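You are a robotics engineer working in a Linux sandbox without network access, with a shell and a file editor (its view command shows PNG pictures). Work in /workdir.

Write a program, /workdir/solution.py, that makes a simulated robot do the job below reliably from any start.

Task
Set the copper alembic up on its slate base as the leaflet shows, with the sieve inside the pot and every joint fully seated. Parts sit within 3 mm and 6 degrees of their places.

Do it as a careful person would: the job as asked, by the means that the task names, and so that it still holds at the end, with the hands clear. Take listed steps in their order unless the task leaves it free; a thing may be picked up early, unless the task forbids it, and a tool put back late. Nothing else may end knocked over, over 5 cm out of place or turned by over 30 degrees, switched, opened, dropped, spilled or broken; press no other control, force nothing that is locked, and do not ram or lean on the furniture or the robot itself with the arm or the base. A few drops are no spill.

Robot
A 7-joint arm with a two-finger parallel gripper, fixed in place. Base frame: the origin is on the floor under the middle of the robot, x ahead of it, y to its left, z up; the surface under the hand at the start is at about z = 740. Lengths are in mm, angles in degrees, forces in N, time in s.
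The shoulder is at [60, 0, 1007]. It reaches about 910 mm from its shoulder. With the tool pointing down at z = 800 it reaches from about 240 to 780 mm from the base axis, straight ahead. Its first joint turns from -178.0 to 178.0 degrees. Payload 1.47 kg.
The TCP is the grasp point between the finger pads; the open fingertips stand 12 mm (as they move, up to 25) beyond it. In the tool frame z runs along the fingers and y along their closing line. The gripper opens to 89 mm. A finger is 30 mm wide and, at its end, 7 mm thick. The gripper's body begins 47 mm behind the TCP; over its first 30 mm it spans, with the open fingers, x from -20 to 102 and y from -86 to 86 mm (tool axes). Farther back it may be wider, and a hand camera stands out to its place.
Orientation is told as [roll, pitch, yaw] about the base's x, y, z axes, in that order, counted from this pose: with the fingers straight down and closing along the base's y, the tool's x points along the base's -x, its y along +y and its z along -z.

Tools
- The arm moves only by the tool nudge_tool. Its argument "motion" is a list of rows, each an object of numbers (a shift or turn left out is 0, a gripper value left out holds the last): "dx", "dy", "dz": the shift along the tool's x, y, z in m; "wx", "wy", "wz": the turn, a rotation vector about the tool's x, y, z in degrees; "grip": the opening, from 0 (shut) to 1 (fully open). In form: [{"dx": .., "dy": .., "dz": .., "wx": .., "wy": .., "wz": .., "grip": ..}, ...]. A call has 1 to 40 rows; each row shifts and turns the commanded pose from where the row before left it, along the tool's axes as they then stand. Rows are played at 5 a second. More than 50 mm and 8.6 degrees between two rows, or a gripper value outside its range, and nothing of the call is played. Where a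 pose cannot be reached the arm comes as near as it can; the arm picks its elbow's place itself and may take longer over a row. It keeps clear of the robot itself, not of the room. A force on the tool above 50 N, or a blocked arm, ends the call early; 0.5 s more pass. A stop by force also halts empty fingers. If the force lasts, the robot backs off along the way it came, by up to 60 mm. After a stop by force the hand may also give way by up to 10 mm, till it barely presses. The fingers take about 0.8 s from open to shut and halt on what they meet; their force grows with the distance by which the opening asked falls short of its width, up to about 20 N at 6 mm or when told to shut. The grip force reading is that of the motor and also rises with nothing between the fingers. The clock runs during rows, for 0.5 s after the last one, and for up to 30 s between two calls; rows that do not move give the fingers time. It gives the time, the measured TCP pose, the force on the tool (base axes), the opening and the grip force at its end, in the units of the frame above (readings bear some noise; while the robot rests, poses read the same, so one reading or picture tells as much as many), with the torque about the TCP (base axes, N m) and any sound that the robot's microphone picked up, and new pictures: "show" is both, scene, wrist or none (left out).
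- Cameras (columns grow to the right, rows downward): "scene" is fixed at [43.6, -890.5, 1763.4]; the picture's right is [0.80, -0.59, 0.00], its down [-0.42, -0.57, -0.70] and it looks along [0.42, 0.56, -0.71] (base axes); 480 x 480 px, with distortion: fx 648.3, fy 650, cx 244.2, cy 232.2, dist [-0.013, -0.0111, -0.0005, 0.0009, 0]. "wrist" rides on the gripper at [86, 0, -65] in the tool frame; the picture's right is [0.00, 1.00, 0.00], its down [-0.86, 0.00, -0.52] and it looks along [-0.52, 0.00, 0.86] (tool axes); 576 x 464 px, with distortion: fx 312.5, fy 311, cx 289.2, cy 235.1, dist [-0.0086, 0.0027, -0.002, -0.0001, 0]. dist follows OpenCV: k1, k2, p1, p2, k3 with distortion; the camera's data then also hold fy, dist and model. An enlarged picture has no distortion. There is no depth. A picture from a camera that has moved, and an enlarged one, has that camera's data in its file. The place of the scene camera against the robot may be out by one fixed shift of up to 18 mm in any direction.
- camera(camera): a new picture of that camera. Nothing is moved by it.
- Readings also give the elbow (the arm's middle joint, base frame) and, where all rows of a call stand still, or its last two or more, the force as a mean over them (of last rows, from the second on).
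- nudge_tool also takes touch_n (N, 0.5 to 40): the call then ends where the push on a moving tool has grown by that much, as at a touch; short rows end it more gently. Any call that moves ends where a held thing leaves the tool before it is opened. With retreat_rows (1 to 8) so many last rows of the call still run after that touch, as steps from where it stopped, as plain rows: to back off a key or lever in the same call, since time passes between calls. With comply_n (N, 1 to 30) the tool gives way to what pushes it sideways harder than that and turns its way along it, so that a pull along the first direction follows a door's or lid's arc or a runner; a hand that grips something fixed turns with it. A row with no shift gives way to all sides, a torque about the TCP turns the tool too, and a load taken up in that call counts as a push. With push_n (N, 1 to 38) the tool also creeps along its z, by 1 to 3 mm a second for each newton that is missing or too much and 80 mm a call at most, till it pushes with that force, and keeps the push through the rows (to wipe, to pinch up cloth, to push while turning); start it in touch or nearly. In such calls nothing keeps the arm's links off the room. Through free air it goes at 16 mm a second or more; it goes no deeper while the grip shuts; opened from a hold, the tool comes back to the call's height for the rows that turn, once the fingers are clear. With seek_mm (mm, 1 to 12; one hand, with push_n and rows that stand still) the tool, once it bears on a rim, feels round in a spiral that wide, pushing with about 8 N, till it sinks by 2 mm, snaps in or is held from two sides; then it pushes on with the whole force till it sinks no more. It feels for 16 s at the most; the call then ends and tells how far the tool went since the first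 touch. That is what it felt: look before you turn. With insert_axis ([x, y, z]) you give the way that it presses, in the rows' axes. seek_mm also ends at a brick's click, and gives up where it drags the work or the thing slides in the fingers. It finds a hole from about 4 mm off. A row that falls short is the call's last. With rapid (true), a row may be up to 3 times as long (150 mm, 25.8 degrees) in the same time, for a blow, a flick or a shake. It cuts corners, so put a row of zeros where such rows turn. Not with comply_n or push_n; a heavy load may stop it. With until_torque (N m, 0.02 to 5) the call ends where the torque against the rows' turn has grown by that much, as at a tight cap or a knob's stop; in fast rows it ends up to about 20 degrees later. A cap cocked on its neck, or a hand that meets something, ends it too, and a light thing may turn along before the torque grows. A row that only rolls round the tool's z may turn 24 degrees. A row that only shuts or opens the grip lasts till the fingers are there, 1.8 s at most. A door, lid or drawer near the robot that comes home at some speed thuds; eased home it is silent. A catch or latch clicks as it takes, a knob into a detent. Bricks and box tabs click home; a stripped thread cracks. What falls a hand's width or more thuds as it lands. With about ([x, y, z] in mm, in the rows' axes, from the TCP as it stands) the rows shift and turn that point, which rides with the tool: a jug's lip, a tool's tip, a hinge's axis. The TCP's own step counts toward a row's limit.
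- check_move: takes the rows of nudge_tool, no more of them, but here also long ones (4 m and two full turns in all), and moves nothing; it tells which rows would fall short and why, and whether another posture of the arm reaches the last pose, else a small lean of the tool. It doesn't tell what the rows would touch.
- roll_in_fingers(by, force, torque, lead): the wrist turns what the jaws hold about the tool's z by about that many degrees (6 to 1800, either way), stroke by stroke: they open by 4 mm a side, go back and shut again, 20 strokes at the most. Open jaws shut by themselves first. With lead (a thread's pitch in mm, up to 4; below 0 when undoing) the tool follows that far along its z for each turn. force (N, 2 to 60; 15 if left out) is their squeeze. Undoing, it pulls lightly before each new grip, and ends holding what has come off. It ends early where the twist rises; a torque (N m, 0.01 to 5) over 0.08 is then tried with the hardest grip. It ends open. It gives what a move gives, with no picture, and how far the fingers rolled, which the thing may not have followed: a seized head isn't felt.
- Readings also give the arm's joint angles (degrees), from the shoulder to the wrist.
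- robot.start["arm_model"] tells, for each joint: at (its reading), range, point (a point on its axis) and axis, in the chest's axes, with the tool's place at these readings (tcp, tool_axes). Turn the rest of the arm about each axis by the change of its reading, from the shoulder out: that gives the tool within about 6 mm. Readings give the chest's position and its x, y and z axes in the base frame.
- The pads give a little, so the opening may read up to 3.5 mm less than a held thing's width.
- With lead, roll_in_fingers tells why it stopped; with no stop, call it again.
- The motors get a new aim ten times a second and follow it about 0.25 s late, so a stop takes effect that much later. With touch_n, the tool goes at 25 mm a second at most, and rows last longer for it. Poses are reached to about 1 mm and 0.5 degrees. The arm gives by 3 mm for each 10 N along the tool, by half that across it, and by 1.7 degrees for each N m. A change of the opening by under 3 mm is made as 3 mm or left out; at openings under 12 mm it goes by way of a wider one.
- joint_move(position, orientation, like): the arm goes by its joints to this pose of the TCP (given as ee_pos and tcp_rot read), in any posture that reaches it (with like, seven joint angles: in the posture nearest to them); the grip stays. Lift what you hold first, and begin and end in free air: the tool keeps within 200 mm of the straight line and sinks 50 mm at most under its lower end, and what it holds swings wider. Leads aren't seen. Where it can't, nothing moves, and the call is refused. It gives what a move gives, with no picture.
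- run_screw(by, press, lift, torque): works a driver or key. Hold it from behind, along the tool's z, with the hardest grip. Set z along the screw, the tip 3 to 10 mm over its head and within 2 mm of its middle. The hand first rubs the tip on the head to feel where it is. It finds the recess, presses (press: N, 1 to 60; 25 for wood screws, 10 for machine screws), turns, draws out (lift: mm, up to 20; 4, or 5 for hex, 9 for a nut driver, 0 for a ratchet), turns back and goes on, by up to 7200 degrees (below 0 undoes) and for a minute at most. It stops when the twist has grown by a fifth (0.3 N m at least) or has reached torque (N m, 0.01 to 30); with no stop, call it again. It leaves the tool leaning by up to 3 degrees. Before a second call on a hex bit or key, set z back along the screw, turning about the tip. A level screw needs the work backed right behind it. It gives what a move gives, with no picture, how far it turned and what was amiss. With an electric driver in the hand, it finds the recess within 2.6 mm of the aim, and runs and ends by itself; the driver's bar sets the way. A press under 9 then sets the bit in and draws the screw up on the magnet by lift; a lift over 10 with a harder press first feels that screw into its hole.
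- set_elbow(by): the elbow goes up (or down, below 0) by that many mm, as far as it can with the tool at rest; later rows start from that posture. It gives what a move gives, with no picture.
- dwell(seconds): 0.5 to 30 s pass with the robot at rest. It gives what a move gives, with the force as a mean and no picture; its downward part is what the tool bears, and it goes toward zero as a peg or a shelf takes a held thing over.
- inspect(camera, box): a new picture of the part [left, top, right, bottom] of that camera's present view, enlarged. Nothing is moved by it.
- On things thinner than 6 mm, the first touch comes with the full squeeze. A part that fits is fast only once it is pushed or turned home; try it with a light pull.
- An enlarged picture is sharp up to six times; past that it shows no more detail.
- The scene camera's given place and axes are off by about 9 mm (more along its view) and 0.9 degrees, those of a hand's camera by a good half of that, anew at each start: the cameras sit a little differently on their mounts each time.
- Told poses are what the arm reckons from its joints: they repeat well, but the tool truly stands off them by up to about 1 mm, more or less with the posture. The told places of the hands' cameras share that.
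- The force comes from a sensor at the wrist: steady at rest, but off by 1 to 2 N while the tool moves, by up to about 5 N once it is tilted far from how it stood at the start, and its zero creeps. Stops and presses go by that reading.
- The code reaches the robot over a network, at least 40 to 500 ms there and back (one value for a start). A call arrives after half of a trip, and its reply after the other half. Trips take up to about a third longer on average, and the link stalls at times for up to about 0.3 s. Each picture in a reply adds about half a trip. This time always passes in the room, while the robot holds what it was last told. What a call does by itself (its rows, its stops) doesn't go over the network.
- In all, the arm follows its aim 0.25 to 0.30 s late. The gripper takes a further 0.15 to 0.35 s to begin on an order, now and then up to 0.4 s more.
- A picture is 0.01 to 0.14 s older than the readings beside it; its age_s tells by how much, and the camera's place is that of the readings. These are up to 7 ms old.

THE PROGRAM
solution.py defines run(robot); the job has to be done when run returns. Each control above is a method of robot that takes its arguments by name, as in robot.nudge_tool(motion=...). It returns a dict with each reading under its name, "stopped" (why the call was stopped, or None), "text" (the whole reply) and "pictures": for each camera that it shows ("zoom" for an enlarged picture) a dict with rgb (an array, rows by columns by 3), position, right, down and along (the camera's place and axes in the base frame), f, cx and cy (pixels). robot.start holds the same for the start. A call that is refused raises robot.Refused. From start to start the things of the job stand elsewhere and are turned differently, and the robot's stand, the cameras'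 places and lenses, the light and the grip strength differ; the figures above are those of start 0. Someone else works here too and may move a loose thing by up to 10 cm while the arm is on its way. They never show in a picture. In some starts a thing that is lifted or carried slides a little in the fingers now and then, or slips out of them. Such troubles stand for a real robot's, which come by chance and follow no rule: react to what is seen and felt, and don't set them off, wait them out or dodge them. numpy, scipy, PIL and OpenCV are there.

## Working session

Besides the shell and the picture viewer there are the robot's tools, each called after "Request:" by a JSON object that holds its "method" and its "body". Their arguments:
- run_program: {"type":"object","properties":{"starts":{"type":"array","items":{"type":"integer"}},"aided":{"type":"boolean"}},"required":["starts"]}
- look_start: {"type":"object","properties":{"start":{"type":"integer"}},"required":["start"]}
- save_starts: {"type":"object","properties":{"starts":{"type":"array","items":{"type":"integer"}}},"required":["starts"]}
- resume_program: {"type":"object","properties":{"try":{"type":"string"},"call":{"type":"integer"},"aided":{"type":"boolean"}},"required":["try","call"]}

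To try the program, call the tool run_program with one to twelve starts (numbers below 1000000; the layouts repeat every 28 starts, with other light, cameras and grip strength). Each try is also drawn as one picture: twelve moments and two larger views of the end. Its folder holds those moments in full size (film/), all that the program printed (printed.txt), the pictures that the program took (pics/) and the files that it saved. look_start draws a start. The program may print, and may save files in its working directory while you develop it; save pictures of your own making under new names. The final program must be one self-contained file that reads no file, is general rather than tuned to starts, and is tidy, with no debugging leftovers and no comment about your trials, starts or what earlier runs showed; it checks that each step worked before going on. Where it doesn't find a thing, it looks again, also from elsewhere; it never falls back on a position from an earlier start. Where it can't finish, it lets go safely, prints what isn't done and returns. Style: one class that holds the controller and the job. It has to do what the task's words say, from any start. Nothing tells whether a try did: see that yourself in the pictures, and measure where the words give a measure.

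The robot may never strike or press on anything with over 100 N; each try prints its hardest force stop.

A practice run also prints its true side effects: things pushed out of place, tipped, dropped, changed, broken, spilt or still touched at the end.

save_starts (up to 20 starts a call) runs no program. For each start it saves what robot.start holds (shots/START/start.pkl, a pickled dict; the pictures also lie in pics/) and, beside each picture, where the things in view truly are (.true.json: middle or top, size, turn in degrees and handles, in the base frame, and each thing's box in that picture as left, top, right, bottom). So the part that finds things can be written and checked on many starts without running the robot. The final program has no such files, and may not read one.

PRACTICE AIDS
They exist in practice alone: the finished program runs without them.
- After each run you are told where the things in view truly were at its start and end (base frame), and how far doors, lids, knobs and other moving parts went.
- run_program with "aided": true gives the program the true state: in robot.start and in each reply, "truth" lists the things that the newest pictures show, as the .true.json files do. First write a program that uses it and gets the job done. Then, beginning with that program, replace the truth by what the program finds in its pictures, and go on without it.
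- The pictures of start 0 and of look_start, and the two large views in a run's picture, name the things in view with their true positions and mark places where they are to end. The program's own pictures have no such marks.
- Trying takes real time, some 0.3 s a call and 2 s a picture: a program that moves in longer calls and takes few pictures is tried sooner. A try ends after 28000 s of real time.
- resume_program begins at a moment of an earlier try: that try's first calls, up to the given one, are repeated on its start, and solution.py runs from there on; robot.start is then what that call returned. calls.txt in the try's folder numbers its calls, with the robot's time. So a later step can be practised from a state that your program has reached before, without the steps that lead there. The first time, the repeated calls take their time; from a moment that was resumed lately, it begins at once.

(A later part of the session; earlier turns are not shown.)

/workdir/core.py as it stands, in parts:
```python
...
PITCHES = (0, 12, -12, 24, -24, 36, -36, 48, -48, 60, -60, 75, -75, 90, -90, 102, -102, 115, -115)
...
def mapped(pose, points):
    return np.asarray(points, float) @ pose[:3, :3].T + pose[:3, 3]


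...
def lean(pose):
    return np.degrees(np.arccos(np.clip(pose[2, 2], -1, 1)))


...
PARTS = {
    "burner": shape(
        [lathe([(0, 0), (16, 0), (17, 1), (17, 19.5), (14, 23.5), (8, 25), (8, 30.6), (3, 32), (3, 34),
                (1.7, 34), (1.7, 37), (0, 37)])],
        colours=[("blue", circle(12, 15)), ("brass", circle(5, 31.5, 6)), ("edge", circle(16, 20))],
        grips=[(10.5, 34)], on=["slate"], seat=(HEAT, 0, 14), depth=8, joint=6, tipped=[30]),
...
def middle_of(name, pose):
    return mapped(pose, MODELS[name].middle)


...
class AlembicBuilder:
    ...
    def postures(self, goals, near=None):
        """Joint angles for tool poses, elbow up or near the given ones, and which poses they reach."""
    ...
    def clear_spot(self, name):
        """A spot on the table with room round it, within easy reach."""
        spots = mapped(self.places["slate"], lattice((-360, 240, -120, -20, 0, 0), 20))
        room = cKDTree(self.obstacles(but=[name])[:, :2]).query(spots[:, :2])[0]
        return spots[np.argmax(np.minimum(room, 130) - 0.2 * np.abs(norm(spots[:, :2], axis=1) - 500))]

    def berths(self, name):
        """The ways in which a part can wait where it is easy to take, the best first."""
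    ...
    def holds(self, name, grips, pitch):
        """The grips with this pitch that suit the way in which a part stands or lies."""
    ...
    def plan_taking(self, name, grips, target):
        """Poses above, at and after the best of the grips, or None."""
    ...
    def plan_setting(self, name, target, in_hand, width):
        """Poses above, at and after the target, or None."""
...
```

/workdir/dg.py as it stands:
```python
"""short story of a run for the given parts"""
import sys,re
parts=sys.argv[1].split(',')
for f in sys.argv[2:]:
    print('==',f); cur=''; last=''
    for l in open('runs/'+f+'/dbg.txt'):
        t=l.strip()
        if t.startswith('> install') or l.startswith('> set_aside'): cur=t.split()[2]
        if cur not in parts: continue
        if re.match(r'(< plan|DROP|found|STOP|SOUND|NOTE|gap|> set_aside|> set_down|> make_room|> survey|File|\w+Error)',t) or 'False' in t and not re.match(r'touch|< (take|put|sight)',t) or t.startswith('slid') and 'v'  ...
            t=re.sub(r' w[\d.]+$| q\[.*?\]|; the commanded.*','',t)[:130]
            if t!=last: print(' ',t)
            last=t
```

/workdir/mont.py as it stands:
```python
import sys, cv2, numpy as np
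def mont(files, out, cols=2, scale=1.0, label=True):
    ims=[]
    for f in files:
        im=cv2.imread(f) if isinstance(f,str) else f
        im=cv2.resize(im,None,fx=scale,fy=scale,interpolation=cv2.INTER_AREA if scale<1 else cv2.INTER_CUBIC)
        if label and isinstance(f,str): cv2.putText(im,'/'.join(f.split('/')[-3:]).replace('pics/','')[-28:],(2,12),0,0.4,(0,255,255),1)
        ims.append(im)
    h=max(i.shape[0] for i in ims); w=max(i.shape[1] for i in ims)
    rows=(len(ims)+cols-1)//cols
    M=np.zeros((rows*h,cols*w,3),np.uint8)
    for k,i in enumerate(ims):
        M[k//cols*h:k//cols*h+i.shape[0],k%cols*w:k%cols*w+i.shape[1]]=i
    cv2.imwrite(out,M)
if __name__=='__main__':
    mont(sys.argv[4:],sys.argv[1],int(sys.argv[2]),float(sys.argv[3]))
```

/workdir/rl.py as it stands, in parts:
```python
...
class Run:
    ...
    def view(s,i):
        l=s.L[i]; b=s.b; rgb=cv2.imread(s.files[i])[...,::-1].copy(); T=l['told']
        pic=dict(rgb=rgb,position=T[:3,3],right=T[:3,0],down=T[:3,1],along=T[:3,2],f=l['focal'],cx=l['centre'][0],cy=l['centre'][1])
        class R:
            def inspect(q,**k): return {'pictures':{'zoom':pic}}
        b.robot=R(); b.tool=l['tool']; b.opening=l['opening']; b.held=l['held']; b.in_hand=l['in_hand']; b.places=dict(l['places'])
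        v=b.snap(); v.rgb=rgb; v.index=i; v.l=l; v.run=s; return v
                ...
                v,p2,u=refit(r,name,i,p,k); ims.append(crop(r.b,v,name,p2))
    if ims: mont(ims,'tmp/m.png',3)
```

Request:
{"method": "run_program", "body": {"starts": [100,101,102,103,104,105,106,107,108,109,110,111]}}

```text
start 100: the program ran to its end; ended at 1116 s after 574 calls; force stops 0; side effects: none; picture: runs/026_start100/film.png
truly, at the start (base frame, mm): spirit burner middle [94.0, 449.0, 758.0], turned 82.0 degrees; glass receiver middle [509.0, 52.0, 760.0], turned 177.0 degrees; black stove middle [163.0, 490.0, 766.0], turned 55.0 degrees; brass stand middle [285.0, 265.0, 773.0], turned 67.0 degrees; copper pot middle [283.0, 439.0, 774.0], turned 77.0 degrees; plant sieve middle [677.0, 239.0, 756.0], turned 34.0 degrees; copper column middle [345.0, 587.0, 763.0], turned 111.0 degrees; onion dome middle [492.0, 423.0, 769.0], turned -138.0 degrees; cooling bucket middle [584.0, -14.0, 776.0], turned -144.0 degrees; cooling coil middle [369.0, 172.0, 763.0], turned 15.0 degrees; swan neck middle [675.0, 124.0, 803.0], turned -45.0 degrees; dial thermometer middle [489.0, -22.0, 757.0], turned -168.0 degrees; slate alembic base middle [460.0, 262.0, 751.0], turned -45.0 degrees; pink capped bottle middle [78.0, 536.0, 777.0], turned -45.0 degrees; blue capped bottle middle [32.0, 491.0, 777.0], turned -45.0 degrees; coffee bean jar middle [117.0, 612.0, 760.0], turned -45.0 degrees
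truly, at the end (base frame, mm): spirit burner middle [414.0, 308.0, 772.0], turned 54.0 degrees; glass receiver middle [506.0, 216.0, 774.0], turned -168.0 degrees; black stove middle [414.0, 307.0, 780.0], turned 25.0 degrees; brass stand middle [505.0, 216.0, 787.0], turned 53.0 degrees; copper pot middle [414.0, 308.0, 833.0], turned 47.0 degrees; copper column middle [414.0, 308.0, 880.0], turned 81.0 degrees; onion dome middle [414.0, 307.0, 922.0], turned -137.0 degrees; cooling bucket middle [505.0, 216.0, 849.0], turned -114.0 degrees; cooling coil middle [505.0, 216.0, 853.0], turned -146.0 degrees; swan neck middle [459.0, 262.0, 941.0], turned -45.0 degrees; dial thermometer middle [414.0, 308.0, 982.0], turned -123.0 degrees; slate alembic base middle [460.0, 262.0, 751.0], turned -45.0 degrees; alembic leaflet middle [651.0, 482.0, 873.0], turned -44.0 degrees
The alembic is set up.

start 101: the program ran to its end; ended at 1006 s after 550 calls; force stops 0; side effects: none; picture: runs/026_start101/film.png
truly, at the start (base frame, mm): spirit burner middle [235.0, 458.0, 758.0], turned 22.0 degrees; glass receiver middle [563.0, 139.0, 760.0], turned 163.0 degrees; black stove middle [249.0, 601.0, 766.0], turned -178.0 degrees; brass stand middle [358.0, 474.0, 773.0], turned 163.0 degrees; copper pot middle [280.0, 389.0, 774.0], turned -45.0 degrees; plant sieve middle [393.0, 324.0, 756.0], turned -50.0 degrees; copper column middle [420.0, 534.0, 763.0], turned 162.0 degrees; onion dome middle [345.0, 655.0, 769.0], turned 27.0 degrees; cooling bucket middle [635.0, 90.0, 776.0], turned -160.0 degrees; cooling coil middle [512.0, 200.0, 763.0], turned -26.0 degrees; swan neck middle [746.0, 195.0, 803.0], turned -45.0 degrees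; dial thermometer middle [611.0, -4.0, 757.0], turned 126.0 degrees; slate alembic base middle [530.0, 332.0, 751.0], turned -45.0 degrees
truly, at the end (base frame, mm): spirit burner middle [484.0, 378.0, 772.0], turned -8.0 degrees; glass receiver middle [577.0, 287.0, 774.0], turned 173.0 degrees; black stove middle [484.0, 378.0, 780.0], turned 152.0 degrees; brass stand middle [577.0, 286.0, 787.0], turned 133.0 degrees; copper pot middle [484.0, 378.0, 833.0], turned -60.0 degrees; copper column middle [484.0, 379.0, 880.0], turned 147.0 degrees; onion dome middle [484.0, 379.0, 922.0], turned -3.0 degrees; cooling bucket middle [576.0, 287.0, 849.0], turned -129.0 degrees; cooling coil middle [576.0, 287.0, 853.0], turned -166.0 degrees; swan neck middle [530.0, 333.0, 941.0], turned -45.0 degrees; dial thermometer middle [484.0, 379.0, 982.0], turned 171.0 degrees; slate alembic base middle [530.0, 332.0, 751.0], turned -45.0 degrees; alembic leaflet middle [691.0, 603.0, 873.0], turned -37.0 degrees
The alembic is set up.

start 102: the program ran to its end; ended at 1093 s after 542 calls; force stops 0; side effects: none; picture: runs/026_start102/film.png
truly, at the start (base frame, mm): spirit burner middle [283.0, 675.0, 758.0], turned -11.0 degrees; glass receiver middle [518.0, 215.0, 760.0], turned 4.0 degrees; black stove middle [307.0, 546.0, 766.0], turned 151.0 degrees; brass stand middle [271.0, 787.0, 773.0], turned 159.0 degrees; copper pot middle [89.0, 560.0, 774.0], turned 125.0 degrees; plant sieve middle [395.0, 318.0, 756.0], turned 38.0 degrees; copper column middle [295.0, 348.0, 763.0], turned 55.0 degrees; onion dome middle [429.0, 593.0, 769.0], turned -116.0 degrees; cooling bucket middle [763.0, 334.0, 776.0], turned 164.0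 degrees; cooling coil middle [659.0, 200.0, 800.0], turned -45.0 degrees; swan neck middle [675.0, 265.0, 803.0], turned -45.0 degrees; dial thermometer middle [573.0, 144.0, 757.0], turned -161.0 degrees
truly, at the end (base frame, mm): spirit burner middle [413.0, 449.0, 772.0], turned -26.0 degrees; glass receiver middle [505.0, 358.0, 774.0], turned 23.0 degrees; black stove middle [413.0, 449.0, 780.0], turned 135.0 degrees; brass stand middle [506.0, 357.0, 787.0], turned 99.0 degrees; copper pot middle [413.0, 449.0, 833.0], turned 80.0 degrees; copper column middle [413.0, 449.0, 880.0], turned 55.0 degrees; onion dome middle [414.0, 449.0, 922.0], turned -117.0 degrees; cooling bucket middle [506.0, 357.0, 849.0], turned -166.0 degrees; cooling coil middle [505.0, 357.0, 853.0], turned -24.0 degrees; swan neck middle [460.0, 403.0, 941.0], turned -45.0 degrees; dial thermometer middle [414.0, 449.0, 982.0], turned -130.0 degrees; slate alembic base middle [460.0, 403.0, 751.0], turned -45.0 degrees; alembic leaflet middle [642.0, 611.0, 873.0], turned -43.0 degrees
The alembic is set up.

start 103: the program ran to its end; ended at 1083 s after 566 calls; force stops 0; side effects: none; picture: runs/026_start103/film.png
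truly, at the start (base frame, mm): spirit burner middle [240.0, 646.0, 758.0], turned -2.0 degrees; glass receiver middle [572.0, 113.0, 760.0], turned 77.0 degrees; black stove middle [180.0, 421.0, 766.0], turned 7.0 degrees; brass stand middle [169.0, 716.0, 773.0], turned -176.0 degrees; copper pot middle [103.0, 521.0, 774.0], turned 128.0 degrees; plant sieve middle [485.0, 231.0, 756.0], turned -65.0 degrees; copper column middle [70.0, 622.0, 763.0], turned 34.0 degrees; onion dome middle [368.0, 587.0, 769.0], turned -25.0 degrees; cooling bucket middle [456.0, 154.0, 776.0], turned 27.0 degrees; cooling coil middle [335.0, 269.0, 763.0], turned 150.0 degrees; swan neck middle [605.0, 265.0, 803.0], turned -45.0 degrees; dial thermometer middle [533.0, 389.0, 757.0], turned -173.0 degrees; slate alembic base middle [389.0, 403.0, 751.0], turned -45.0 degrees
truly, at the end (base frame, mm): spirit burner middle [343.0, 449.0, 772.0], turned -17.0 degrees; glass receiver middle [434.0, 358.0, 774.0], turned 106.0 degrees; black stove middle [343.0, 449.0, 780.0], turned -7.0 degrees; brass stand middle [435.0, 358.0, 787.0], turned 139.0 degrees; copper pot middle [343.0, 450.0, 833.0], turned 98.0 degrees; copper column middle [343.0, 449.0, 880.0], turned 34.0 degrees; onion dome middle [343.0, 449.0, 922.0], turned -25.0 degrees; cooling bucket middle [435.0, 358.0, 849.0], turned 42.0 degrees; cooling coil middle [435.0, 358.0, 853.0], turned -133.0 degrees; swan neck middle [389.0, 403.0, 941.0], turned -44.0 degrees; dial thermometer middle [342.0, 448.0, 982.0], turned -158.0 degrees; slate alembic base middle [389.0, 403.0, 751.0], turned -45.0 degrees; alembic leaflet middle [627.0, 583.0, 873.0], turned -44.0 degrees
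The alembic is set up.

start 104: the program ran to its end; ended at 1354 s after 680 calls; force stops 0; side effects: none; picture: runs/026_start104/film.png
truly, at the start (base frame, mm): spirit burner middle [270.0, 545.0, 758.0], turned -26.0 degrees; glass receiver middle [530.0, 214.0, 760.0], turned 24.0 degrees; black stove middle [412.0, 350.0, 766.0], turned -85.0 degrees; brass stand middle [388.0, 521.0, 773.0], turned 53.0 degrees; copper pot middle [312.0, 440.0, 774.0], turned -27.0 degrees; plant sieve middle [565.0, 590.0, 756.0], turned 129.0 degrees; copper column middle [344.0, 602.0, 763.0], turned 23.0 degrees; onion dome middle [218.0, 494.0, 769.0], turned 28.0 degrees; cooling bucket middle [721.0, 81.0, 776.0], turned 138.0 degrees; cooling coil middle [609.0, 141.0, 763.0], turned -48.0 degrees; swan neck middle [817.0, 195.0, 803.0], turned -45.0 degrees; dial thermometer middle [740.0, 369.0, 757.0], turned 38.0 degrees; slate alembic base middle [601.0, 332.0, 751.0], turned -45.0 degrees
truly, at the end (base frame, mm): spirit burner middle [555.0, 379.0, 772.0], turned -71.0 degrees; glass receiver middle [646.0, 287.0, 774.0], turned 23.0 degrees; black stove middle [556.0, 379.0, 780.0], turned -85.0 degrees; brass stand middle [648.0, 287.0, 787.0], turned 27.0 degrees; copper pot middle [556.0, 379.0, 833.0], turned -57.0 degrees; copper column middle [556.0, 380.0, 880.0], turned -7.0 degrees; onion dome middle [555.0, 379.0, 922.0], turned -2.0 degrees; cooling bucket middle [648.0, 287.0, 849.0], turned 153.0 degrees; cooling coil middle [647.0, 287.0, 853.0], turned 56.0 degrees; swan neck middle [601.0, 333.0, 941.0], turned -45.0 degrees; dial thermometer middle [556.0, 378.0, 982.0], turned 84.0 degrees; slate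 alembic base middle [601.0, 332.0, 751.0], turned -45.0 degrees; alembic leaflet middle [827.0, 543.0, 873.0], turned -46.0 degrees
The alembic is set up.

start 105: the program ran to its end; ended at 1008 s after 529 calls; force stops 0; side effects: none; picture: runs/026_start105/film.png
truly, at the start (base frame, mm): spirit burner middle [230.0, 548.0, 758.0], turned -1.0 degrees; glass receiver middle [401.0, 250.0, 760.0], turned -133.0 degrees; black stove middle [297.0, 314.0, 766.0], turned 31.0 degrees; brass stand middle [208.0, 702.0, 773.0], turned -155.0 degrees; copper pot middle [202.0, 457.0, 774.0], turned -45.0 degrees; plant sieve middle [552.0, 455.0, 756.0], turned -72.0 degrees; copper column middle [311.0, 498.0, 763.0], turned -33.0 degrees; onion dome middle [350.0, 616.0, 769.0], turned -40.0 degrees; cooling bucket middle [556.0, 15.0, 776.0], turned 171.0 degrees; cooling coil middle [581.0, 120.0, 763.0], turned 15.0 degrees; swan neck middle [675.0, 194.0, 803.0], turned -45.0 degrees; dial thermometer middle [747.0, 225.0, 757.0], turned -139.0 degrees; blue capped bottle middle [33.0, 561.0, 777.0], turned -45.0 degrees; pink capped bottle middle [78.0, 607.0, 777.0], turned -45.0 degrees; orange capped bottle middle [-12.0, 606.0, 777.0], turned -45.0 degrees; black capped bottle middle [33.0, 651.0, 777.0], turned -45.0 degrees
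truly, at the end (base frame, mm): spirit burner middle [414.0, 378.0, 772.0], turned -30.0 degrees; glass receiver middle [505.0, 287.0, 774.0], turned -133.0 degrees; black stove middle [414.0, 378.0, 780.0], turned 32.0 degrees; brass stand middle [505.0, 287.0, 787.0], turned 160.0 degrees; copper pot middle [414.0, 378.0, 833.0], turned -75.0 degrees; copper column middle [413.0, 378.0, 880.0], turned -48.0 degrees; onion dome middle [414.0, 378.0, 922.0], turned -55.0 degrees; cooling bucket middle [505.0, 286.0, 849.0], turned -160.0 degrees; cooling coil middle [505.0, 286.0, 853.0], turned -152.0 degrees; swan neck middle [459.0, 332.0, 941.0], turned -46.0 degrees; dial thermometer middle [414.0, 379.0, 982.0], turned -109.0 degrees; slate alembic base middle [460.0, 332.0, 751.0], turned -45.0 degrees; alembic leaflet middle [701.0, 544.0, 873.0], turned -41.0 degrees
The alembic is set up.

start 106: the program ran to its end; ended at 1208 s after 660 calls; force stops 0; side effects: none; picture: runs/026_start106/film.png
truly, at the start (base frame, mm): spirit burner middle [123.0, 589.0, 758.0], turned 144.0 degrees; glass receiver middle [608.0, 12.0, 760.0], turned 180.0 degrees; black stove middle [253.0, 263.0, 766.0], turned 174.0 degrees; brass stand middle [260.0, 465.0, 773.0], turned -111.0 degrees; copper pot middle [153.0, 381.0, 774.0], turned 20.0 degrees; plant sieve middle [457.0, 396.0, 756.0], turned -42.0 degrees; copper column middle [363.0, 589.0, 763.0], turned 133.0 degrees; onion dome middle [244.0, 637.0, 769.0], turned -76.0 degrees; cooling bucket middle [472.0, 88.0, 776.0], turned -87.0 degrees; cooling coil middle [657.0, 221.0, 763.0], turned -114.0 degrees; swan neck middle [640.0, 159.0, 803.0], turned -45.0 degrees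; dial thermometer middle [576.0, 289.0, 757.0], turned -155.0 degrees; pink capped bottle middle [42.0, 571.0, 777.0], turned -45.0 degrees; blue capped bottle middle [-3.0, 526.0, 777.0], turned -45.0 degrees; coffee bean jar middle [81.0, 647.0, 760.0], turned -45.0 degrees; black capped bottle middle [-2.0, 616.0, 777.0], turned -45.0 degrees
truly, at the end (base frame, mm): spirit burner middle [379.0, 343.0, 772.0], turned 99.0 degrees; glass receiver middle [470.0, 251.0, 774.0], turned -149.0 degrees; black stove middle [379.0, 343.0, 780.0], turned 159.0 degrees; brass stand middle [471.0, 251.0, 787.0], turned -141.0 degrees; copper pot middle [379.0, 344.0, 833.0], turned -10.0 degrees; copper column middle [379.0, 344.0, 880.0], turned 118.0 degrees; onion dome middle [378.0, 344.0, 922.0], turned -105.0 degrees; cooling bucket middle [471.0, 252.0, 849.0], turned -72.0 degrees; cooling coil middle [471.0, 252.0, 853.0], turned -166.0 degrees; swan neck middle [424.0, 298.0, 941.0], turned -44.0 degrees; dial thermometer middle [377.0, 344.0, 982.0], turned -119.0 degrees; slate alembic base middle [424.0, 297.0, 751.0], turned -45.0 degrees; alembic leaflet middle [687.0, 439.0, 873.0], turned -43.0 degrees
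The alembic is set up.

start 107: the program ran to its end; ended at 1120 s after 611 calls; force stops 0; side effects: none; picture: runs/026_start107/film.png
truly, at the start (base frame, mm): spirit burner middle [250.0, 392.0, 758.0], turned 76.0 degrees; glass receiver middle [674.0, -172.0, 760.0], turned 130.0 degrees; black stove middle [307.0, 195.0, 766.0], turned 109.0 degrees; brass stand middle [423.0, 556.0, 773.0], turned -97.0 degrees; copper pot middle [376.0, 291.0, 774.0], turned 87.0 degrees; plant sieve middle [531.0, 33.0, 756.0], turned -136.0 degrees; copper column middle [549.0, 437.0, 763.0], turned 138.0 degrees; onion dome middle [597.0, 306.0, 769.0], turned -61.0 degrees; cooling bucket middle [448.0, 75.0, 776.0], turned 123.0 degrees; cooling coil middle [618.0, -74.0, 763.0], turned 74.0 degrees; swan neck middle [781.0, 18.0, 803.0], turned -45.0 degrees; dial thermometer middle [694.0, 196.0, 757.0], turned -140.0 degrees; pink capped bottle middle [184.0, 430.0, 777.0], turned -45.0 degrees; coffee bean jar middle [223.0, 506.0, 760.0], turned -45.0 degrees; black capped bottle middle [139.0, 474.0, 777.0], turned -45.0 degrees; blue capped bottle middle [139.0, 385.0, 777.0], turned -45.0 degrees
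truly, at the end (base frame, mm): spirit burner middle [520.0, 202.0, 772.0], turned 46.0 degrees; glass receiver middle [612.0, 110.0, 774.0], turned 160.0 degrees; black stove middle [520.0, 202.0, 780.0], turned 94.0 degrees; brass stand middle [612.0, 110.0, 787.0], turned -142.0 degrees; copper pot middle [520.0, 202.0, 833.0], turned 72.0 degrees; copper column middle [520.0, 203.0, 880.0], turned 108.0 degrees; onion dome middle [520.0, 203.0, 922.0], turned -76.0 degrees; cooling bucket middle [612.0, 110.0, 849.0], turned 123.0 degrees; cooling coil middle [612.0, 110.0, 853.0], turned 130.0 degrees; swan neck middle [566.0, 156.0, 941.0], turned -45.0 degrees; dial thermometer middle [520.0, 202.0, 982.0], turned -126.0 degrees; slate alembic base middle [566.0, 156.0, 751.0], turned -45.0 degrees; alembic leaflet middle [858.0, 286.0, 873.0], turned -50.0 degrees
The alembic is set up.

start 108: the program ran to its end; ended at 1134 s after 589 calls; force stops 0; side effects: none; picture: runs/026_start108/film.png
truly, at the start (base frame, mm): spirit burner middle [259.0, 476.0, 758.0], turned -113.0 degrees; glass receiver middle [654.0, 92.0, 760.0], turned -148.0 degrees; black stove middle [152.0, 531.0, 766.0], turned 79.0 degrees; brass stand middle [426.0, 734.0, 773.0], turned -62.0 degrees; copper pot middle [430.0, 575.0, 774.0], turned 36.0 degrees; plant sieve middle [352.0, 346.0, 756.0], turned 114.0 degrees; copper column middle [300.0, 407.0, 763.0], turned 41.0 degrees; onion dome middle [279.0, 586.0, 769.0], turned -66.0 degrees; cooling bucket middle [467.0, 227.0, 776.0], turned 18.0 degrees; cooling coil middle [579.0, 459.0, 763.0], turned -138.0 degrees; swan neck middle [711.0, 230.0, 803.0], turned -45.0 degrees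; dial thermometer middle [598.0, 164.0, 757.0], turned -128.0 degrees; slate alembic base middle [495.0, 368.0, 751.0], turned -45.0 degrees
truly, at the end (base frame, mm): spirit burner middle [449.0, 414.0, 772.0], turned -142.0 degrees; glass receiver middle [540.0, 322.0, 774.0], turned -118.0 degrees; black stove middle [449.0, 414.0, 780.0], turned 50.0 degrees; brass stand middle [541.0, 321.0, 787.0], turned 162.0 degrees; copper pot middle [449.0, 414.0, 833.0], turned 21.0 degrees; copper column middle [449.0, 415.0, 880.0], turned 26.0 degrees; onion dome middle [449.0, 415.0, 922.0], turned -96.0 degrees; cooling bucket middle [540.0, 322.0, 849.0], turned 34.0 degrees; cooling coil middle [540.0, 322.0, 853.0], turned -159.0 degrees; swan neck middle [495.0, 368.0, 941.0], turned -46.0 degrees; dial thermometer middle [450.0, 414.0, 982.0], turned -104.0 degrees; slate alembic base middle [495.0, 368.0, 751.0], turned -45.0 degrees; alembic leaflet middle [705.0, 599.0, 873.0], turned -50.0 degrees
The alembic is set up.

start 109: the program ran to its end; ended at 1416 s after 629 calls; force stops 0; side effects: none; picture: runs/026_start109/film.png
truly, at the start (base frame, mm): spirit burner middle [462.0, 502.0, 758.0], turned -90.0 degrees; glass receiver middle [675.0, 107.0, 760.0], turned 13.0 degrees; black stove middle [333.0, 407.0, 766.0], turned -33.0 degrees; brass stand middle [377.0, 612.0, 773.0], turned -81.0 degrees; copper pot middle [276.0, 490.0, 774.0], turned 143.0 degrees; plant sieve middle [614.0, 411.0, 756.0], turned -147.0 degrees; copper column middle [567.0, 471.0, 763.0], turned 78.0 degrees; onion dome middle [393.0, 300.0, 769.0], turned -59.0 degrees; cooling bucket middle [616.0, 47.0, 776.0], turned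 -171.0 degrees; cooling coil middle [546.0, 184.0, 763.0], turned 37.0 degrees; swan neck middle [746.0, 195.0, 803.0], turned -45.0 degrees; dial thermometer middle [699.0, 352.0, 757.0], turned -164.0 degrees
truly, at the end (base frame, mm): spirit burner middle [485.0, 379.0, 772.0], turned -105.0 degrees; glass receiver middle [577.0, 287.0, 774.0], turned 28.0 degrees; black stove middle [485.0, 379.0, 780.0], turned -48.0 degrees; brass stand middle [577.0, 287.0, 787.0], turned -110.0 degrees; copper pot middle [485.0, 379.0, 833.0], turned 113.0 degrees; copper column middle [485.0, 379.0, 880.0], turned 78.0 degrees; onion dome middle [485.0, 379.0, 922.0], turned -59.0 degrees; cooling bucket middle [577.0, 287.0, 849.0], turned -141.0 degrees; cooling coil middle [577.0, 287.0, 853.0], turned -166.0 degrees; swan neck middle [531.0, 333.0, 941.0], turned -45.0 degrees; dial thermometer middle [485.0, 380.0, 982.0], turned -150.0 degrees; slate alembic base middle [530.0, 332.0, 751.0], turned -45.0 degrees; alembic leaflet middle [707.0, 598.0, 873.0], turned -38.0 degrees
The alembic is set up.

start 110: the program ran to its end; ended at 1306 s after 649 calls; force stops 0; side effects: none; picture: runs/026_start110/film.png
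truly, at the start (base frame, mm): spirit burner middle [318.0, 615.0, 758.0], turned 59.0 degrees; glass receiver middle [586.0, 196.0, 760.0], turned -26.0 degrees; black stove middle [315.0, 363.0, 766.0], turned 104.0 degrees; brass stand middle [436.0, 456.0, 773.0], turned -13.0 degrees; copper pot middle [566.0, 509.0, 774.0], turned 104.0 degrees; plant sieve middle [595.0, 260.0, 756.0], turned -45.0 degrees; copper column middle [340.0, 535.0, 763.0], turned 159.0 degrees; onion dome middle [598.0, 660.0, 769.0], turned -5.0 degrees; cooling bucket middle [400.0, -59.0, 776.0], turned -118.0 degrees; cooling coil middle [640.0, -26.0, 763.0], turned 157.0 degrees; swan neck middle [515.0, 10.0, 803.0], turned -90.0 degrees; dial thermometer middle [328.0, 202.0, 757.0], turned 147.0 degrees; slate alembic base middle [460.0, 260.0, 751.0], turned -90.0 degrees; blue capped bottle middle [320.0, 724.0, 777.0], turned -90.0 degrees; pink capped bottle middle [384.0, 724.0, 777.0], turned -90.0 degrees
truly, at the end (base frame, mm): spirit burner middle [460.0, 325.0, 772.0], turned 29.0 degrees; glass receiver middle [461.0, 195.0, 774.0], turned -26.0 degrees; black stove middle [460.0, 325.0, 780.0], turned 85.0 degrees; brass stand middle [461.0, 195.0, 787.0], turned -43.0 degrees; copper pot middle [461.0, 326.0, 833.0], turned 87.0 degrees; copper column middle [461.0, 326.0, 880.0], turned 127.0 degrees; onion dome middle [461.0, 326.0, 922.0], turned -132.0 degrees; cooling bucket middle [461.0, 195.0, 849.0], turned -88.0 degrees; cooling coil middle [461.0, 195.0, 853.0], turned 165.0 degrees; swan neck middle [461.0, 260.0, 941.0], turned -90.0 degrees; dial thermometer middle [461.0, 325.0, 982.0], turned 147.0 degrees; slate alembic base middle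 [460.0, 260.0, 751.0], turned -90.0 degrees; alembic leaflet middle [762.0, 317.0, 873.0], turned -97.0 degrees
The alembic is set up.

start 111: the program ran to its end; ended at 1021 s after 534 calls; force stops 0; side effects: none; picture: runs/026_start111/film.png
truly, at the start (base frame, mm): spirit burner middle [249.0, 528.0, 758.0], turned -141.0 degrees; glass receiver middle [474.0, 157.0, 760.0], turned -98.0 degrees; black stove middle [415.0, 584.0, 766.0], turned 102.0 degrees; brass stand middle [329.0, 432.0, 773.0], turned -148.0 degrees; copper pot middle [211.0, 384.0, 774.0], turned -69.0 degrees; plant sieve middle [706.0, 293.0, 756.0], turned 12.0 degrees; copper column middle [366.0, 224.0, 763.0], turned -125.0 degrees; onion dome middle [575.0, 395.0, 769.0], turned -19.0 degrees; cooling bucket middle [635.0, -9.0, 776.0], turned -131.0 degrees; cooling coil middle [564.0, 78.0, 763.0], turned -148.0 degrees; swan neck middle [711.0, 159.0, 803.0], turned -45.0 degrees; dial thermometer middle [493.0, 47.0, 757.0], turned 133.0 degrees; slate alembic base middle [495.0, 297.0, 751.0], turned -45.0 degrees; alembic leaflet middle [685.0, 546.0, 873.0], turned -46.0 degrees
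truly, at the end (base frame, mm): spirit burner middle [449.0, 344.0, 772.0], turned -171.0 degrees; glass receiver middle [541.0, 252.0, 774.0], turned -98.0 degrees; black stove middle [449.0, 343.0, 780.0], turned 87.0 degrees; brass stand middle [541.0, 252.0, 787.0], turned -178.0 degrees; copper pot middle [449.0, 343.0, 833.0], turned -99.0 degrees; copper column middle [449.0, 344.0, 880.0], turned -125.0 degrees; onion dome middle [449.0, 344.0, 922.0], turned -19.0 degrees; cooling bucket middle [540.0, 252.0, 849.0], turned -101.0 degrees; cooling coil middle [540.0, 252.0, 853.0], turned -150.0 degrees; swan neck middle [494.0, 298.0, 941.0], turned -45.0 degrees; dial thermometer middle [449.0, 344.0, 982.0], turned 163.0 degrees; slate alembic base middle [495.0, 297.0, 751.0], turned -45.0 degrees; alembic leaflet middle [685.0, 546.0, 873.0], turned -46.0 degrees
The alembic is set up.
```

View /workdir/runs/026_start106/film.png

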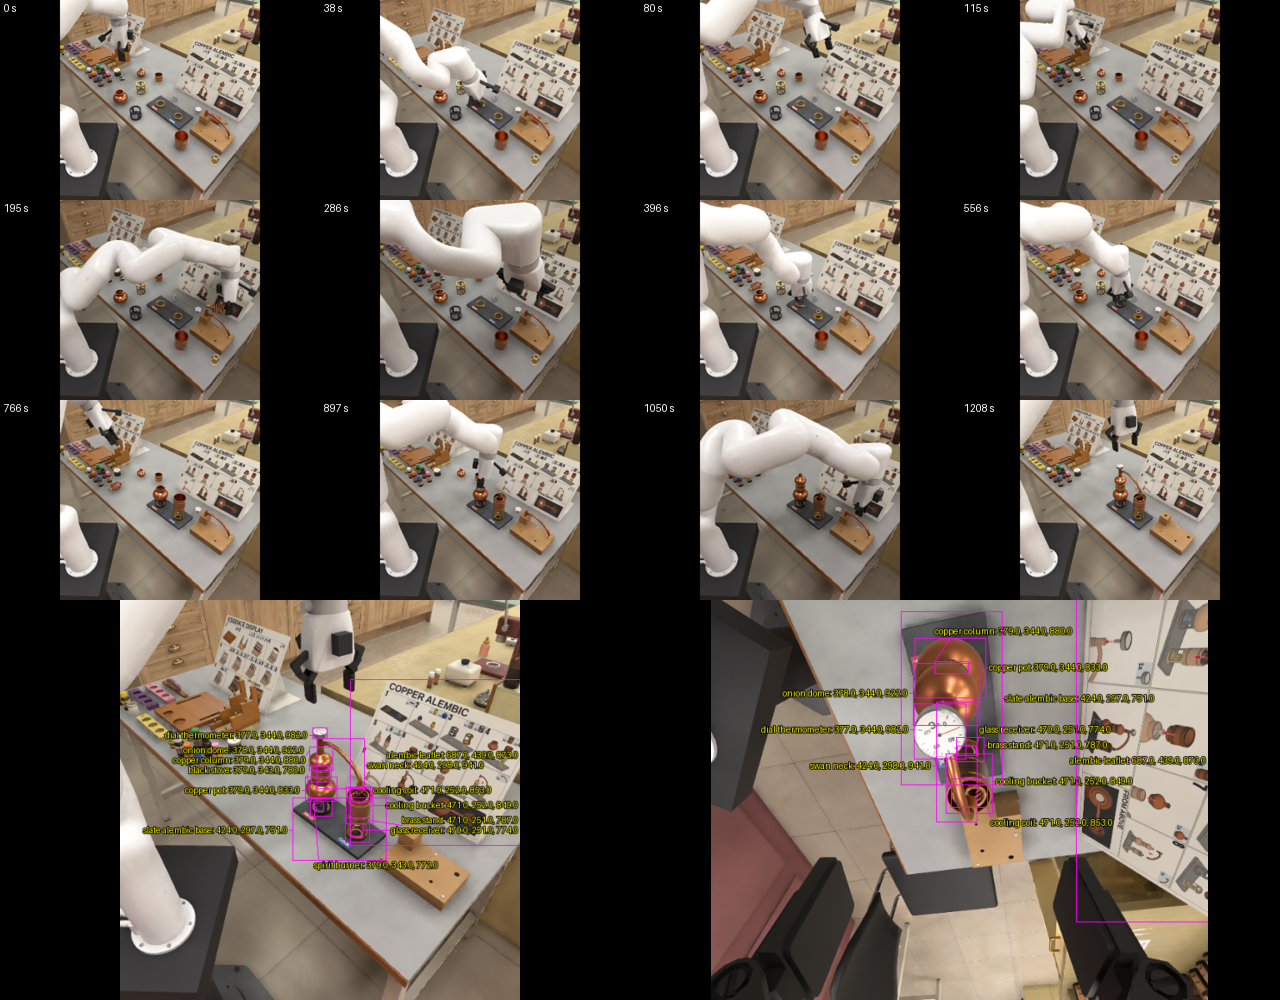

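```bash
cd /workdir; ls runs/026_start106 runs/026_start106/film | head -40; for d in runs/026_*; do echo $d $(grep -c -i "left the tool\|thud" $d/calls.txt); done; head -5 runs/026_start106/calls.txt | cut -c1-300
```

```text
runs/026_start106:
calls.txt
film
film.png
pics
printed.txt
solution.py

runs/026_start106/film:
00_0s.png
01_38s.png
02_80s.png
03_115s.png
04_195s.png
05_286s.png
06_396s.png
07_556s.png
08_766s.png
09_897s.png
10_1050s.png
11_1208s.png
runs/026_start100 0
runs/026_start101 0
runs/026_start102 0
runs/026_start103 0
runs/026_start104 0
runs/026_start105 0
runs/026_start106 0
runs/026_start107 0
runs/026_start108 0
runs/026_start109 0
runs/026_start110 0
runs/026_start111 0
1 3.0 s joint_move
2 5.3 s nudge_tool
3 6.8 s nudge_tool
4 6.9 s inspect
5 10.2 s nudge_tool
```

```bash
cd /workdir && cat > t43.py <<'E'
import glob,re,os
n=0
for d in sorted(glob.glob('runs/0*')):
    f=d+'/dbg.txt'
    if not os.path.exists(f): continue
    L=open(f).read().split('\n'); takes=sum('> take' in l for l in L)
    ev=[]
    for i,l in enumerate(L):
        if 'left the tool' in l:
            T=[x.split()[2] for x in L[:i] if '> take' in x]
            nm=T[-1] if T else '?'
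            ctx=[x.strip().split()[1] for x in L[:i] if x.strip().startswith('>')][-1]
            F=[x.strip() for x in L[i:] if 'found '+nm in x][:1]
            ev.append((nm,l.split()[1],ctx,F))
    print(d[5:],takes,ev if ev else '',open(d+'/printed.txt').read().strip()[-30:].replace('\n','|') if ev else '')
E
python3 t43.py | awk 'NF>2' ; python3 t43.py | awk '{s+=$2; n++} END{print n,s}'
```

```text
010_start0 3 [('stand', '120', 'put', [])] olumn, dome, neck, thermometer
013_start1 16 [('coil', '340', 'take', ['found coil m0.27 x0.18 e1 lean91'])] Not set up: thermometer
014_start4 13 [('stove', '208', 'take', ['found stove m0.39 x0.00 e2 lean0'])] Not set up: thermometer
014_start7 13 [('dome', '417', 'take', ['found dome m0.44 x0.00 e0 lean0'])] The alembic is set up.
015_start0 14 [('dome', '482', 'put', ['found dome m0.41 x0.00 e1 lean0'])] The alembic is set up.
015_start13 15 [('bucket', '277', 'put', ['found bucket m0.47 x0.07 e1 lean0']), ('column', '443', 'put', ['found column m0.44 x0.00 e1 lean0'])] The alembic is set up.
016_start19 5 [('burner', '547', 'recover', ['found burner m0.47 x0.11 e1 lean0'])] 
016_start22 5 [('burner', '343', 'recover', ['found burner m0.35 x0.00 e1 lean0'])] 
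017_start12 16 [('stand', '168', 'put', ['found stand m0.46 x0.20 e1 lean0/0'])] The alembic is set up.
024_start51 13 [('bucket', '289', 'put', ['found bucket m0.55 x0.08 e1 lean1/0'])] The alembic is set up.
025_start57 22 [('neck', '670', 'take', ['found neck m0.53 x0.14 e1 lean27/27'])] The alembic is set up.
025_start66 7 [('receiver', '186', 'take', ['found receiver m0.39 x0.17 e1 lean94/93'])] olumn, dome, neck, thermometer
025_start71 19 [('coil', '936', 'put', ['found coil m0.40 x0.25 e1 lean91/91']), ('coil', '1026', 'put', [])] olumn, dome, neck, thermometer
025_start74 11 [('burner', '137', 'take', ['found burner m0.42 x0.10 e2 lean0/0']), ('burner', '192', 'take', [])] olumn, dome, neck, thermometer
73 655
```

```bash
cd /workdir && cat > t44.py <<'E'
import sys
from rl import *
ims=[]
for a in sys.argv[1:]:
    d,n=a.split(':'); r=Run('runs/025_start'+d); b=r.b
    # last enlarged views that have the part in truth
    idx=[i for i,l in enumerate(r.L) if n in l['truth']]
    t=r.L[idx[-1]]['truth'][n]; print(d,n,{k:t[k] for k in t if k in('centre','tilt','turn')},'slate',np.round(mapped(inv(r.end['slate']),t['centre'])),'rest',np.round(mapped(inv(r.end['rest']),t['centre'])))
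    best=None
    for i in idx[-30:]:
        l=r.L[i]; loc=mapped(inv(l['told']@b.skew),t['centre']); px=l['centre']+l['focal']*loc[:2]/loc[2]
        if (px>60).all() and (px<(516,404)).all():
            s=l['focal']/loc[2]
            if best is None or s>best[0]: best=(s,i,px)
    s,i,px=best; v=r.view(i); k=3/s
    im=cv2.warpAffine(v.rgb[...,::-1],np.array([[k,0,200-px[0]*k],[0,k,200-px[1]*k]]),(400,400),flags=cv2.INTER_CUBIC)
    cv2.putText(im,f'{d} {n} {i}',(2,14),0,0.5,(255,0,0)); ims.append(im)
mont(ims,'tmp/m.png',3)
E
python3 t44.py 60:sieve 60:coil 63:bucket 64:neck 69:neck 66:receiver 76:thermometer 83:column 57:thermometer
```

```text
60 sieve {'centre': [447.0, -60.0, 757.0], 'tilt': 141} slate [-29. -63.  17.] rest [-281.  -54.   17.]
60 coil {'centre': [613.0, -359.0, 763.0], 'tilt': 90} slate [269. 103.  23.] rest [ 21. 108.  23.]
63 bucket {'centre': [740.0, 477.0, 770.0], 'tilt': 90} slate [196. 301.  30.] rest [-54. 306.  30.]
64 neck {'centre': [155.0, 458.0, 749.0], 'tilt': 97} slate [-255. -127.    9.] rest [-507. -116.    9.]
69 neck {'centre': [619.0, 355.0, 749.0], 'tilt': 97} slate [148. 129.   9.] rest [-102.  136.    9.]
66 receiver {'centre': [541.0, 334.0, 777.0], 'tilt': 51} slate [56.  8. 37.] rest [-195.   15.   37.]
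76 thermometer {'centre': [653.0, 396.0, 757.0], 'tilt': 180} slate [-8. 82. 17.] rest [-258.   89.   17.]
83 column {'centre': [572.0, 185.0, 773.0], 'tilt': 139} slate [134. -25.  33.] rest [-116.  -19.   33.]
57 thermometer {'centre': [485.0, 378.0, 982.0], 'tilt': 0} slate [-64.   1. 242.] rest [-315.    9.  242.]
```

View /workdir/tmp/m.png

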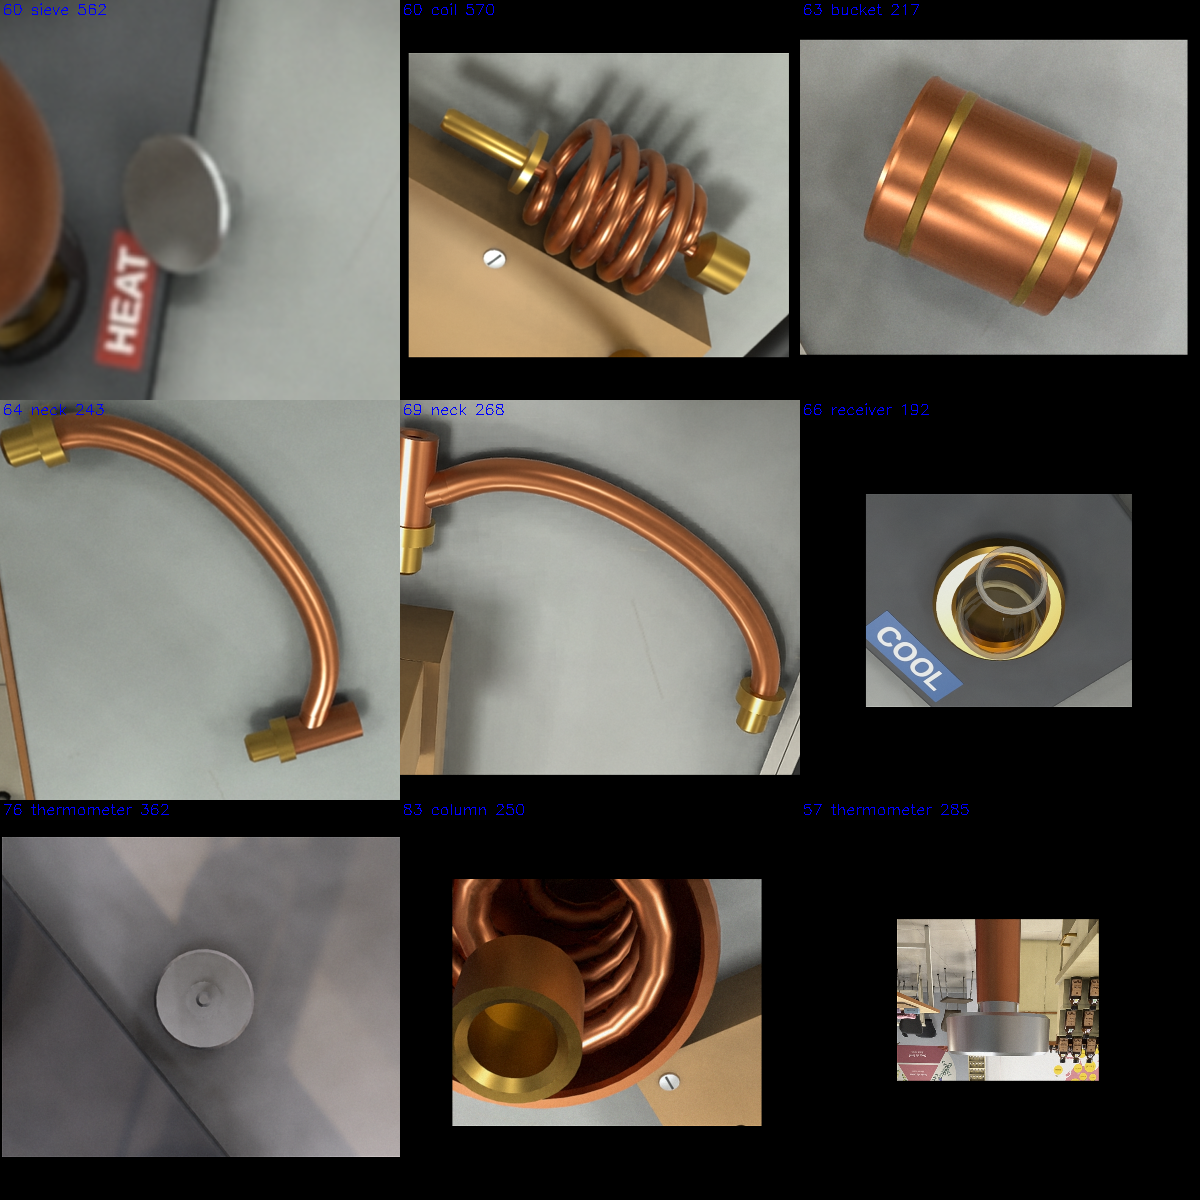

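```bash
cd /workdir && python3 dg.py neck 025_start64 025_start69 | grep -v "survey" | head -90; python3 dg.py thermometer 025_start76 025_start57| grep -v survey | head -90
```

```text
== 025_start64
  < plan neck w10 lean0 set0 r56 c2
  DROP neck side 38 z 904 view 150
  found neck m0.54 x0.28 e0 lean84/83
  < plan neck w10 lean52 set44 r8 c121
  > set_aside neck call 642 t 1187
  < plan neck None
  < plan neck w10 lean51 set36 r8 c91
  < plan neck w10 lean38 set55 r12 c71
  gap -3.7 drift [0.2, 0.3] call 668
  < sharpen neck False
  < let_go neck False
  found neck m0.48 x0.27 e1 lean97/97
  < plan neck None
  > set_aside neck call 715 t 1366
  < plan neck None
  < set_aside neck False
  > make_room neck call 715 t 1366
  < make_room neck False
  found neck m0.45 x0.27 e1 lean97/97
  < plan neck None
  > set_aside neck call 757 t 1466
  < plan neck None
  < set_aside neck False
  > make_room neck call 757 t 1466
  < make_room neck False
  found neck m0.49 x0.10 e1 lean97/97
  < plan neck None
  > set_aside neck call 800 t 1566
  < plan neck None
  < set_aside neck False
  > make_room neck call 800 t 1566
  < make_room neck False
  found neck m0.44 x0.07 e1 lean97/97
  < plan neck None
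  > set_aside neck call 845 t 1670
  < plan neck None
  < set_aside neck False
  > make_room neck call 845 t 1670
  < make_room neck False
  found neck m0.47 x0.27 e2 lean97/97
  < plan neck None
  > set_aside neck call 883 t 1761
  < plan neck None
  < set_aside neck False
  > make_room neck call 883 t 1761
  < make_room neck False
  found neck m0.50 x0.00 e2 lean97/97
  < plan neck None
  > set_aside neck call 924 t 1862
  < plan neck None
  < set_aside neck False
  > make_room neck call 924 t 1862
  < make_room neck False
  found neck m0.47 x0.29 e1 lean98/97
== 025_start69
  < plan neck w10 lean0 set0 r55 c4
  DROP neck side 29 z 965 view 186
  found neck m0.54 x0.08 e2 lean97/97
  < plan neck None
  > set_aside neck call 786 t 1591
  < plan neck None
  < set_aside neck False
  > make_room neck call 786 t 1591
  < make_room neck False
  found neck m0.53 x0.11 e2 lean97/97
  < plan neck None
  > set_aside neck call 827 t 1692
  < plan neck None
  < set_aside neck False
  > make_room neck call 827 t 1692
  < make_room neck False
  found neck m0.54 x0.25 e2 lean97/97
  < plan neck None
  > set_aside neck call 926 t 1935
  < plan neck None
  < set_aside neck False
  > make_room neck call 926 t 1935
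  < make_room neck False
  found neck m0.46 x0.19 e2 lean97/97
  < plan neck None
  > set_aside neck call 967 t 2041
  < plan neck None
  < set_aside neck False
  > make_room neck call 967 t 2041
  < make_room neck False
  found neck m0.55 x0.11 e2 lean97/97
  < plan neck None
  > set_aside neck call 1004 t 2131
  < plan neck None
== 025_start76
  > set_aside thermometer call 86 t 189
  < plan thermometer w34 lean24 set24 r38 c10
  DROP thermometer side 58 z 853 view 30
  found thermometer m0.35 x0.10 e0 lean180/180
  < plan thermometer None
  > set_aside thermometer call 910 t 2061
  < plan thermometer None
  < set_aside thermometer False
  > make_room thermometer call 910 t 2061
  < make_room thermometer False
  found thermometer m0.22 x0.07 e1 lean180/180
  < plan thermometer None
  > set_aside thermometer call 1010 t 2318
  < plan thermometer None
  < set_aside thermometer False
  > make_room thermometer call 1010 t 2318
  < make_room thermometer False
  found thermometer m0.22 x0.05 e1 lean180/180
  < plan thermometer None
  > set_aside thermometer call 1116 t 2601
  < plan thermometer None
  < set_aside thermometer False
  > make_room thermometer call 1116 t 2601
  < make_room thermometer False
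  found thermometer m0.23 x0.06 e1 lean180/180
  < plan thermometer None
  > set_aside thermometer call 1167 t 2767
  < plan thermometer None
  < set_aside thermometer False
  > make_room thermometer call 1167 t 2767
  < make_room thermometer False
  found thermometer m0.27 x0.21 e0 lean180/180
  < plan thermometer None
  > set_aside thermometer call 1468 t 3547
  < plan thermometer None
  < set_aside thermometer False
  > make_room thermometer call 1468 t 3547
  < make_room thermometer False
  found thermometer m0.23 x0.03 e1 lean180/180
  < plan thermometer None
  > set_aside thermometer call 1512 t 3705
  < plan thermometer None
  < set_aside thermometer False
  > make_room thermometer call 1512 t 3705
  < make_room thermometer False
  found thermometer m0.24 x0.04 e1 lean180/180
== 025_start57
  < plan thermometer w34 lean24 set24 r36 c11
  DROP thermometer side 47 z 863 view 196
  found thermometer m0.30 x0.07 e1 lean180/180
  < plan thermometer None
  > set_aside thermometer call 814 t 1800
  < plan thermometer None
  < plan thermometer w5.0 lean24 set156 r16 c40
  < is_at thermometer False
  found thermometer m0.30 x0.06 e1 lean180/180
  < plan thermometer None
  > set_aside thermometer call 867 t 1936
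  < plan thermometer None
  < plan thermometer w5.0 lean24 set156 r16 c44
  < is_at thermometer False
  found thermometer m0.29 x0.06 e1 lean180/180
  < plan thermometer None
  > set_aside thermometer call 919 t 2072
  < plan thermometer None
  < plan thermometer w5.0 lean24 set156 r16 c56
  < is_at thermometer False
  found thermometer m0.36 x0.07 e1 lean179/180
  < plan thermometer None
  > set_aside thermometer call 977 t 2217
  < plan thermometer None
  < plan thermometer w5.0 lean25 set156 r7 c106
  < sharpen thermometer False
  found thermometer m0.31 x0.24 e1 lean180/180
  < plan thermometer None
  > set_aside thermometer call 1024 t 2328
  < plan thermometer None
  < plan thermometer w5.0 lean48 set132 r10 c58
  gap -1.2 drift [0.1, 0.6] call 1048
  < sharpen thermometer False
  < let_go thermometer False
  found thermometer m0.37 x0.05 e1 lean90/90
  < plan thermometer w34 lean15 set75 r39 c19
  < look_closely neck False
  gap -0.1 drift [0.1, 0.6] call 1125
  < sharpen thermometer False
```

```bash
cd /workdir && cat > t45.py <<'E'
"""why is there no plan: per pitch, best taking plan"""
import sys,time
from rl import *
def load(d,n,k=-1):
    r=Run('runs/'+d); b=r.b; b.held=None
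    D=pickle.load(open('runs/'+d+'/log.pkl','rb')); b.clutter=D['clutter']
    ls=[l for l in r.L if n in l['places'] and not l['held']]
    l=ls[k]; b.places=dict(l['places']); b.done=list(l['done'])
    if k==-1: b.places=dict(D['places']) if n in D['places'] else b.places
    b.angles=b.postures([l['tool']])[0][0]
    return r,b
def show(p): return 'None' if not p else f'lean{180-lean(p.poses[1]):.0f} r{p.room:.0f} c{p.cost:.0f}'
if __name__=='__main__':
  for a in sys.argv[1:]:
    d,n=a.split(':'); r,b=load('025_start'+d,n); sl=inv(b.places['slate'])
    print('==',a,np.round(middle_of(n,sl@b.places[n])),np.round((sl@b.places[n])[:3,:3].T,1).tolist(),'clutter',len(b.clutter),'clear',np.round(mapped(sl,b.clear_spot(n))),'robot',np.round(sl[:3,3]))
    free=Record(poses=[0,0])
    for pitch in PITCHES:
        out=[]
        for g in PARTS[n].grips:
            H=b.holds(n,g,pitch); p=b.plan_taking(n,H,free)
            if p: out.append((g,len(H),show(p),[show(b.plan_setting(n,t,inv(p.tag.tool),p.tag.width)) for t in b.berths(n)]))
        if out: print(pitch,out)
E
OMP_NUM_THREADS=1 python3 t45.py 64:neck 69:neck 76:thermometer 60:coil 63:bucket
```

```text
== 64:neck [-254. -125.    8.] [[-1.0, -0.3, -0.1], [-0.1, 0.1, 1.0], [-0.3, 1.0, -0.1]] clutter 2033 clear [-280. -120.    0.] robot [ -41. -560. -740.]
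== 69:neck [146. 129.   9.] [[0.0, 1.0, -0.1], [0.1, -0.1, -1.0], [-1.0, 0.0, -0.1]] clutter 1798 clear [-280. -120.    0.] robot [ -41. -559. -740.]
== 76:thermometer [-9. 83. 17.] [[-1.0, -0.0, -0.0], [-0.0, 1.0, 0.0], [0.0, -0.0, -1.0]] clutter 2069 clear [-240. -120.    0.] robot [-191. -659. -740.]
== 60:coil [268. 103.  24.] [[-0.0, 0.8, -0.6], [-0.0, 0.6, 0.8], [1.0, 0.1, -0.0]] clutter 2112 clear [-320.  -20.    0.] robot [ -89. -510. -740.]
== 63:bucket [191. 305.  24.] [[0.0, -0.0, -1.0], [0.8, 0.6, 0.0], [0.6, -0.8, 0.0]] clutter 2105 clear [ 240. -100.    0.] robot [  10. -560. -740.]
```

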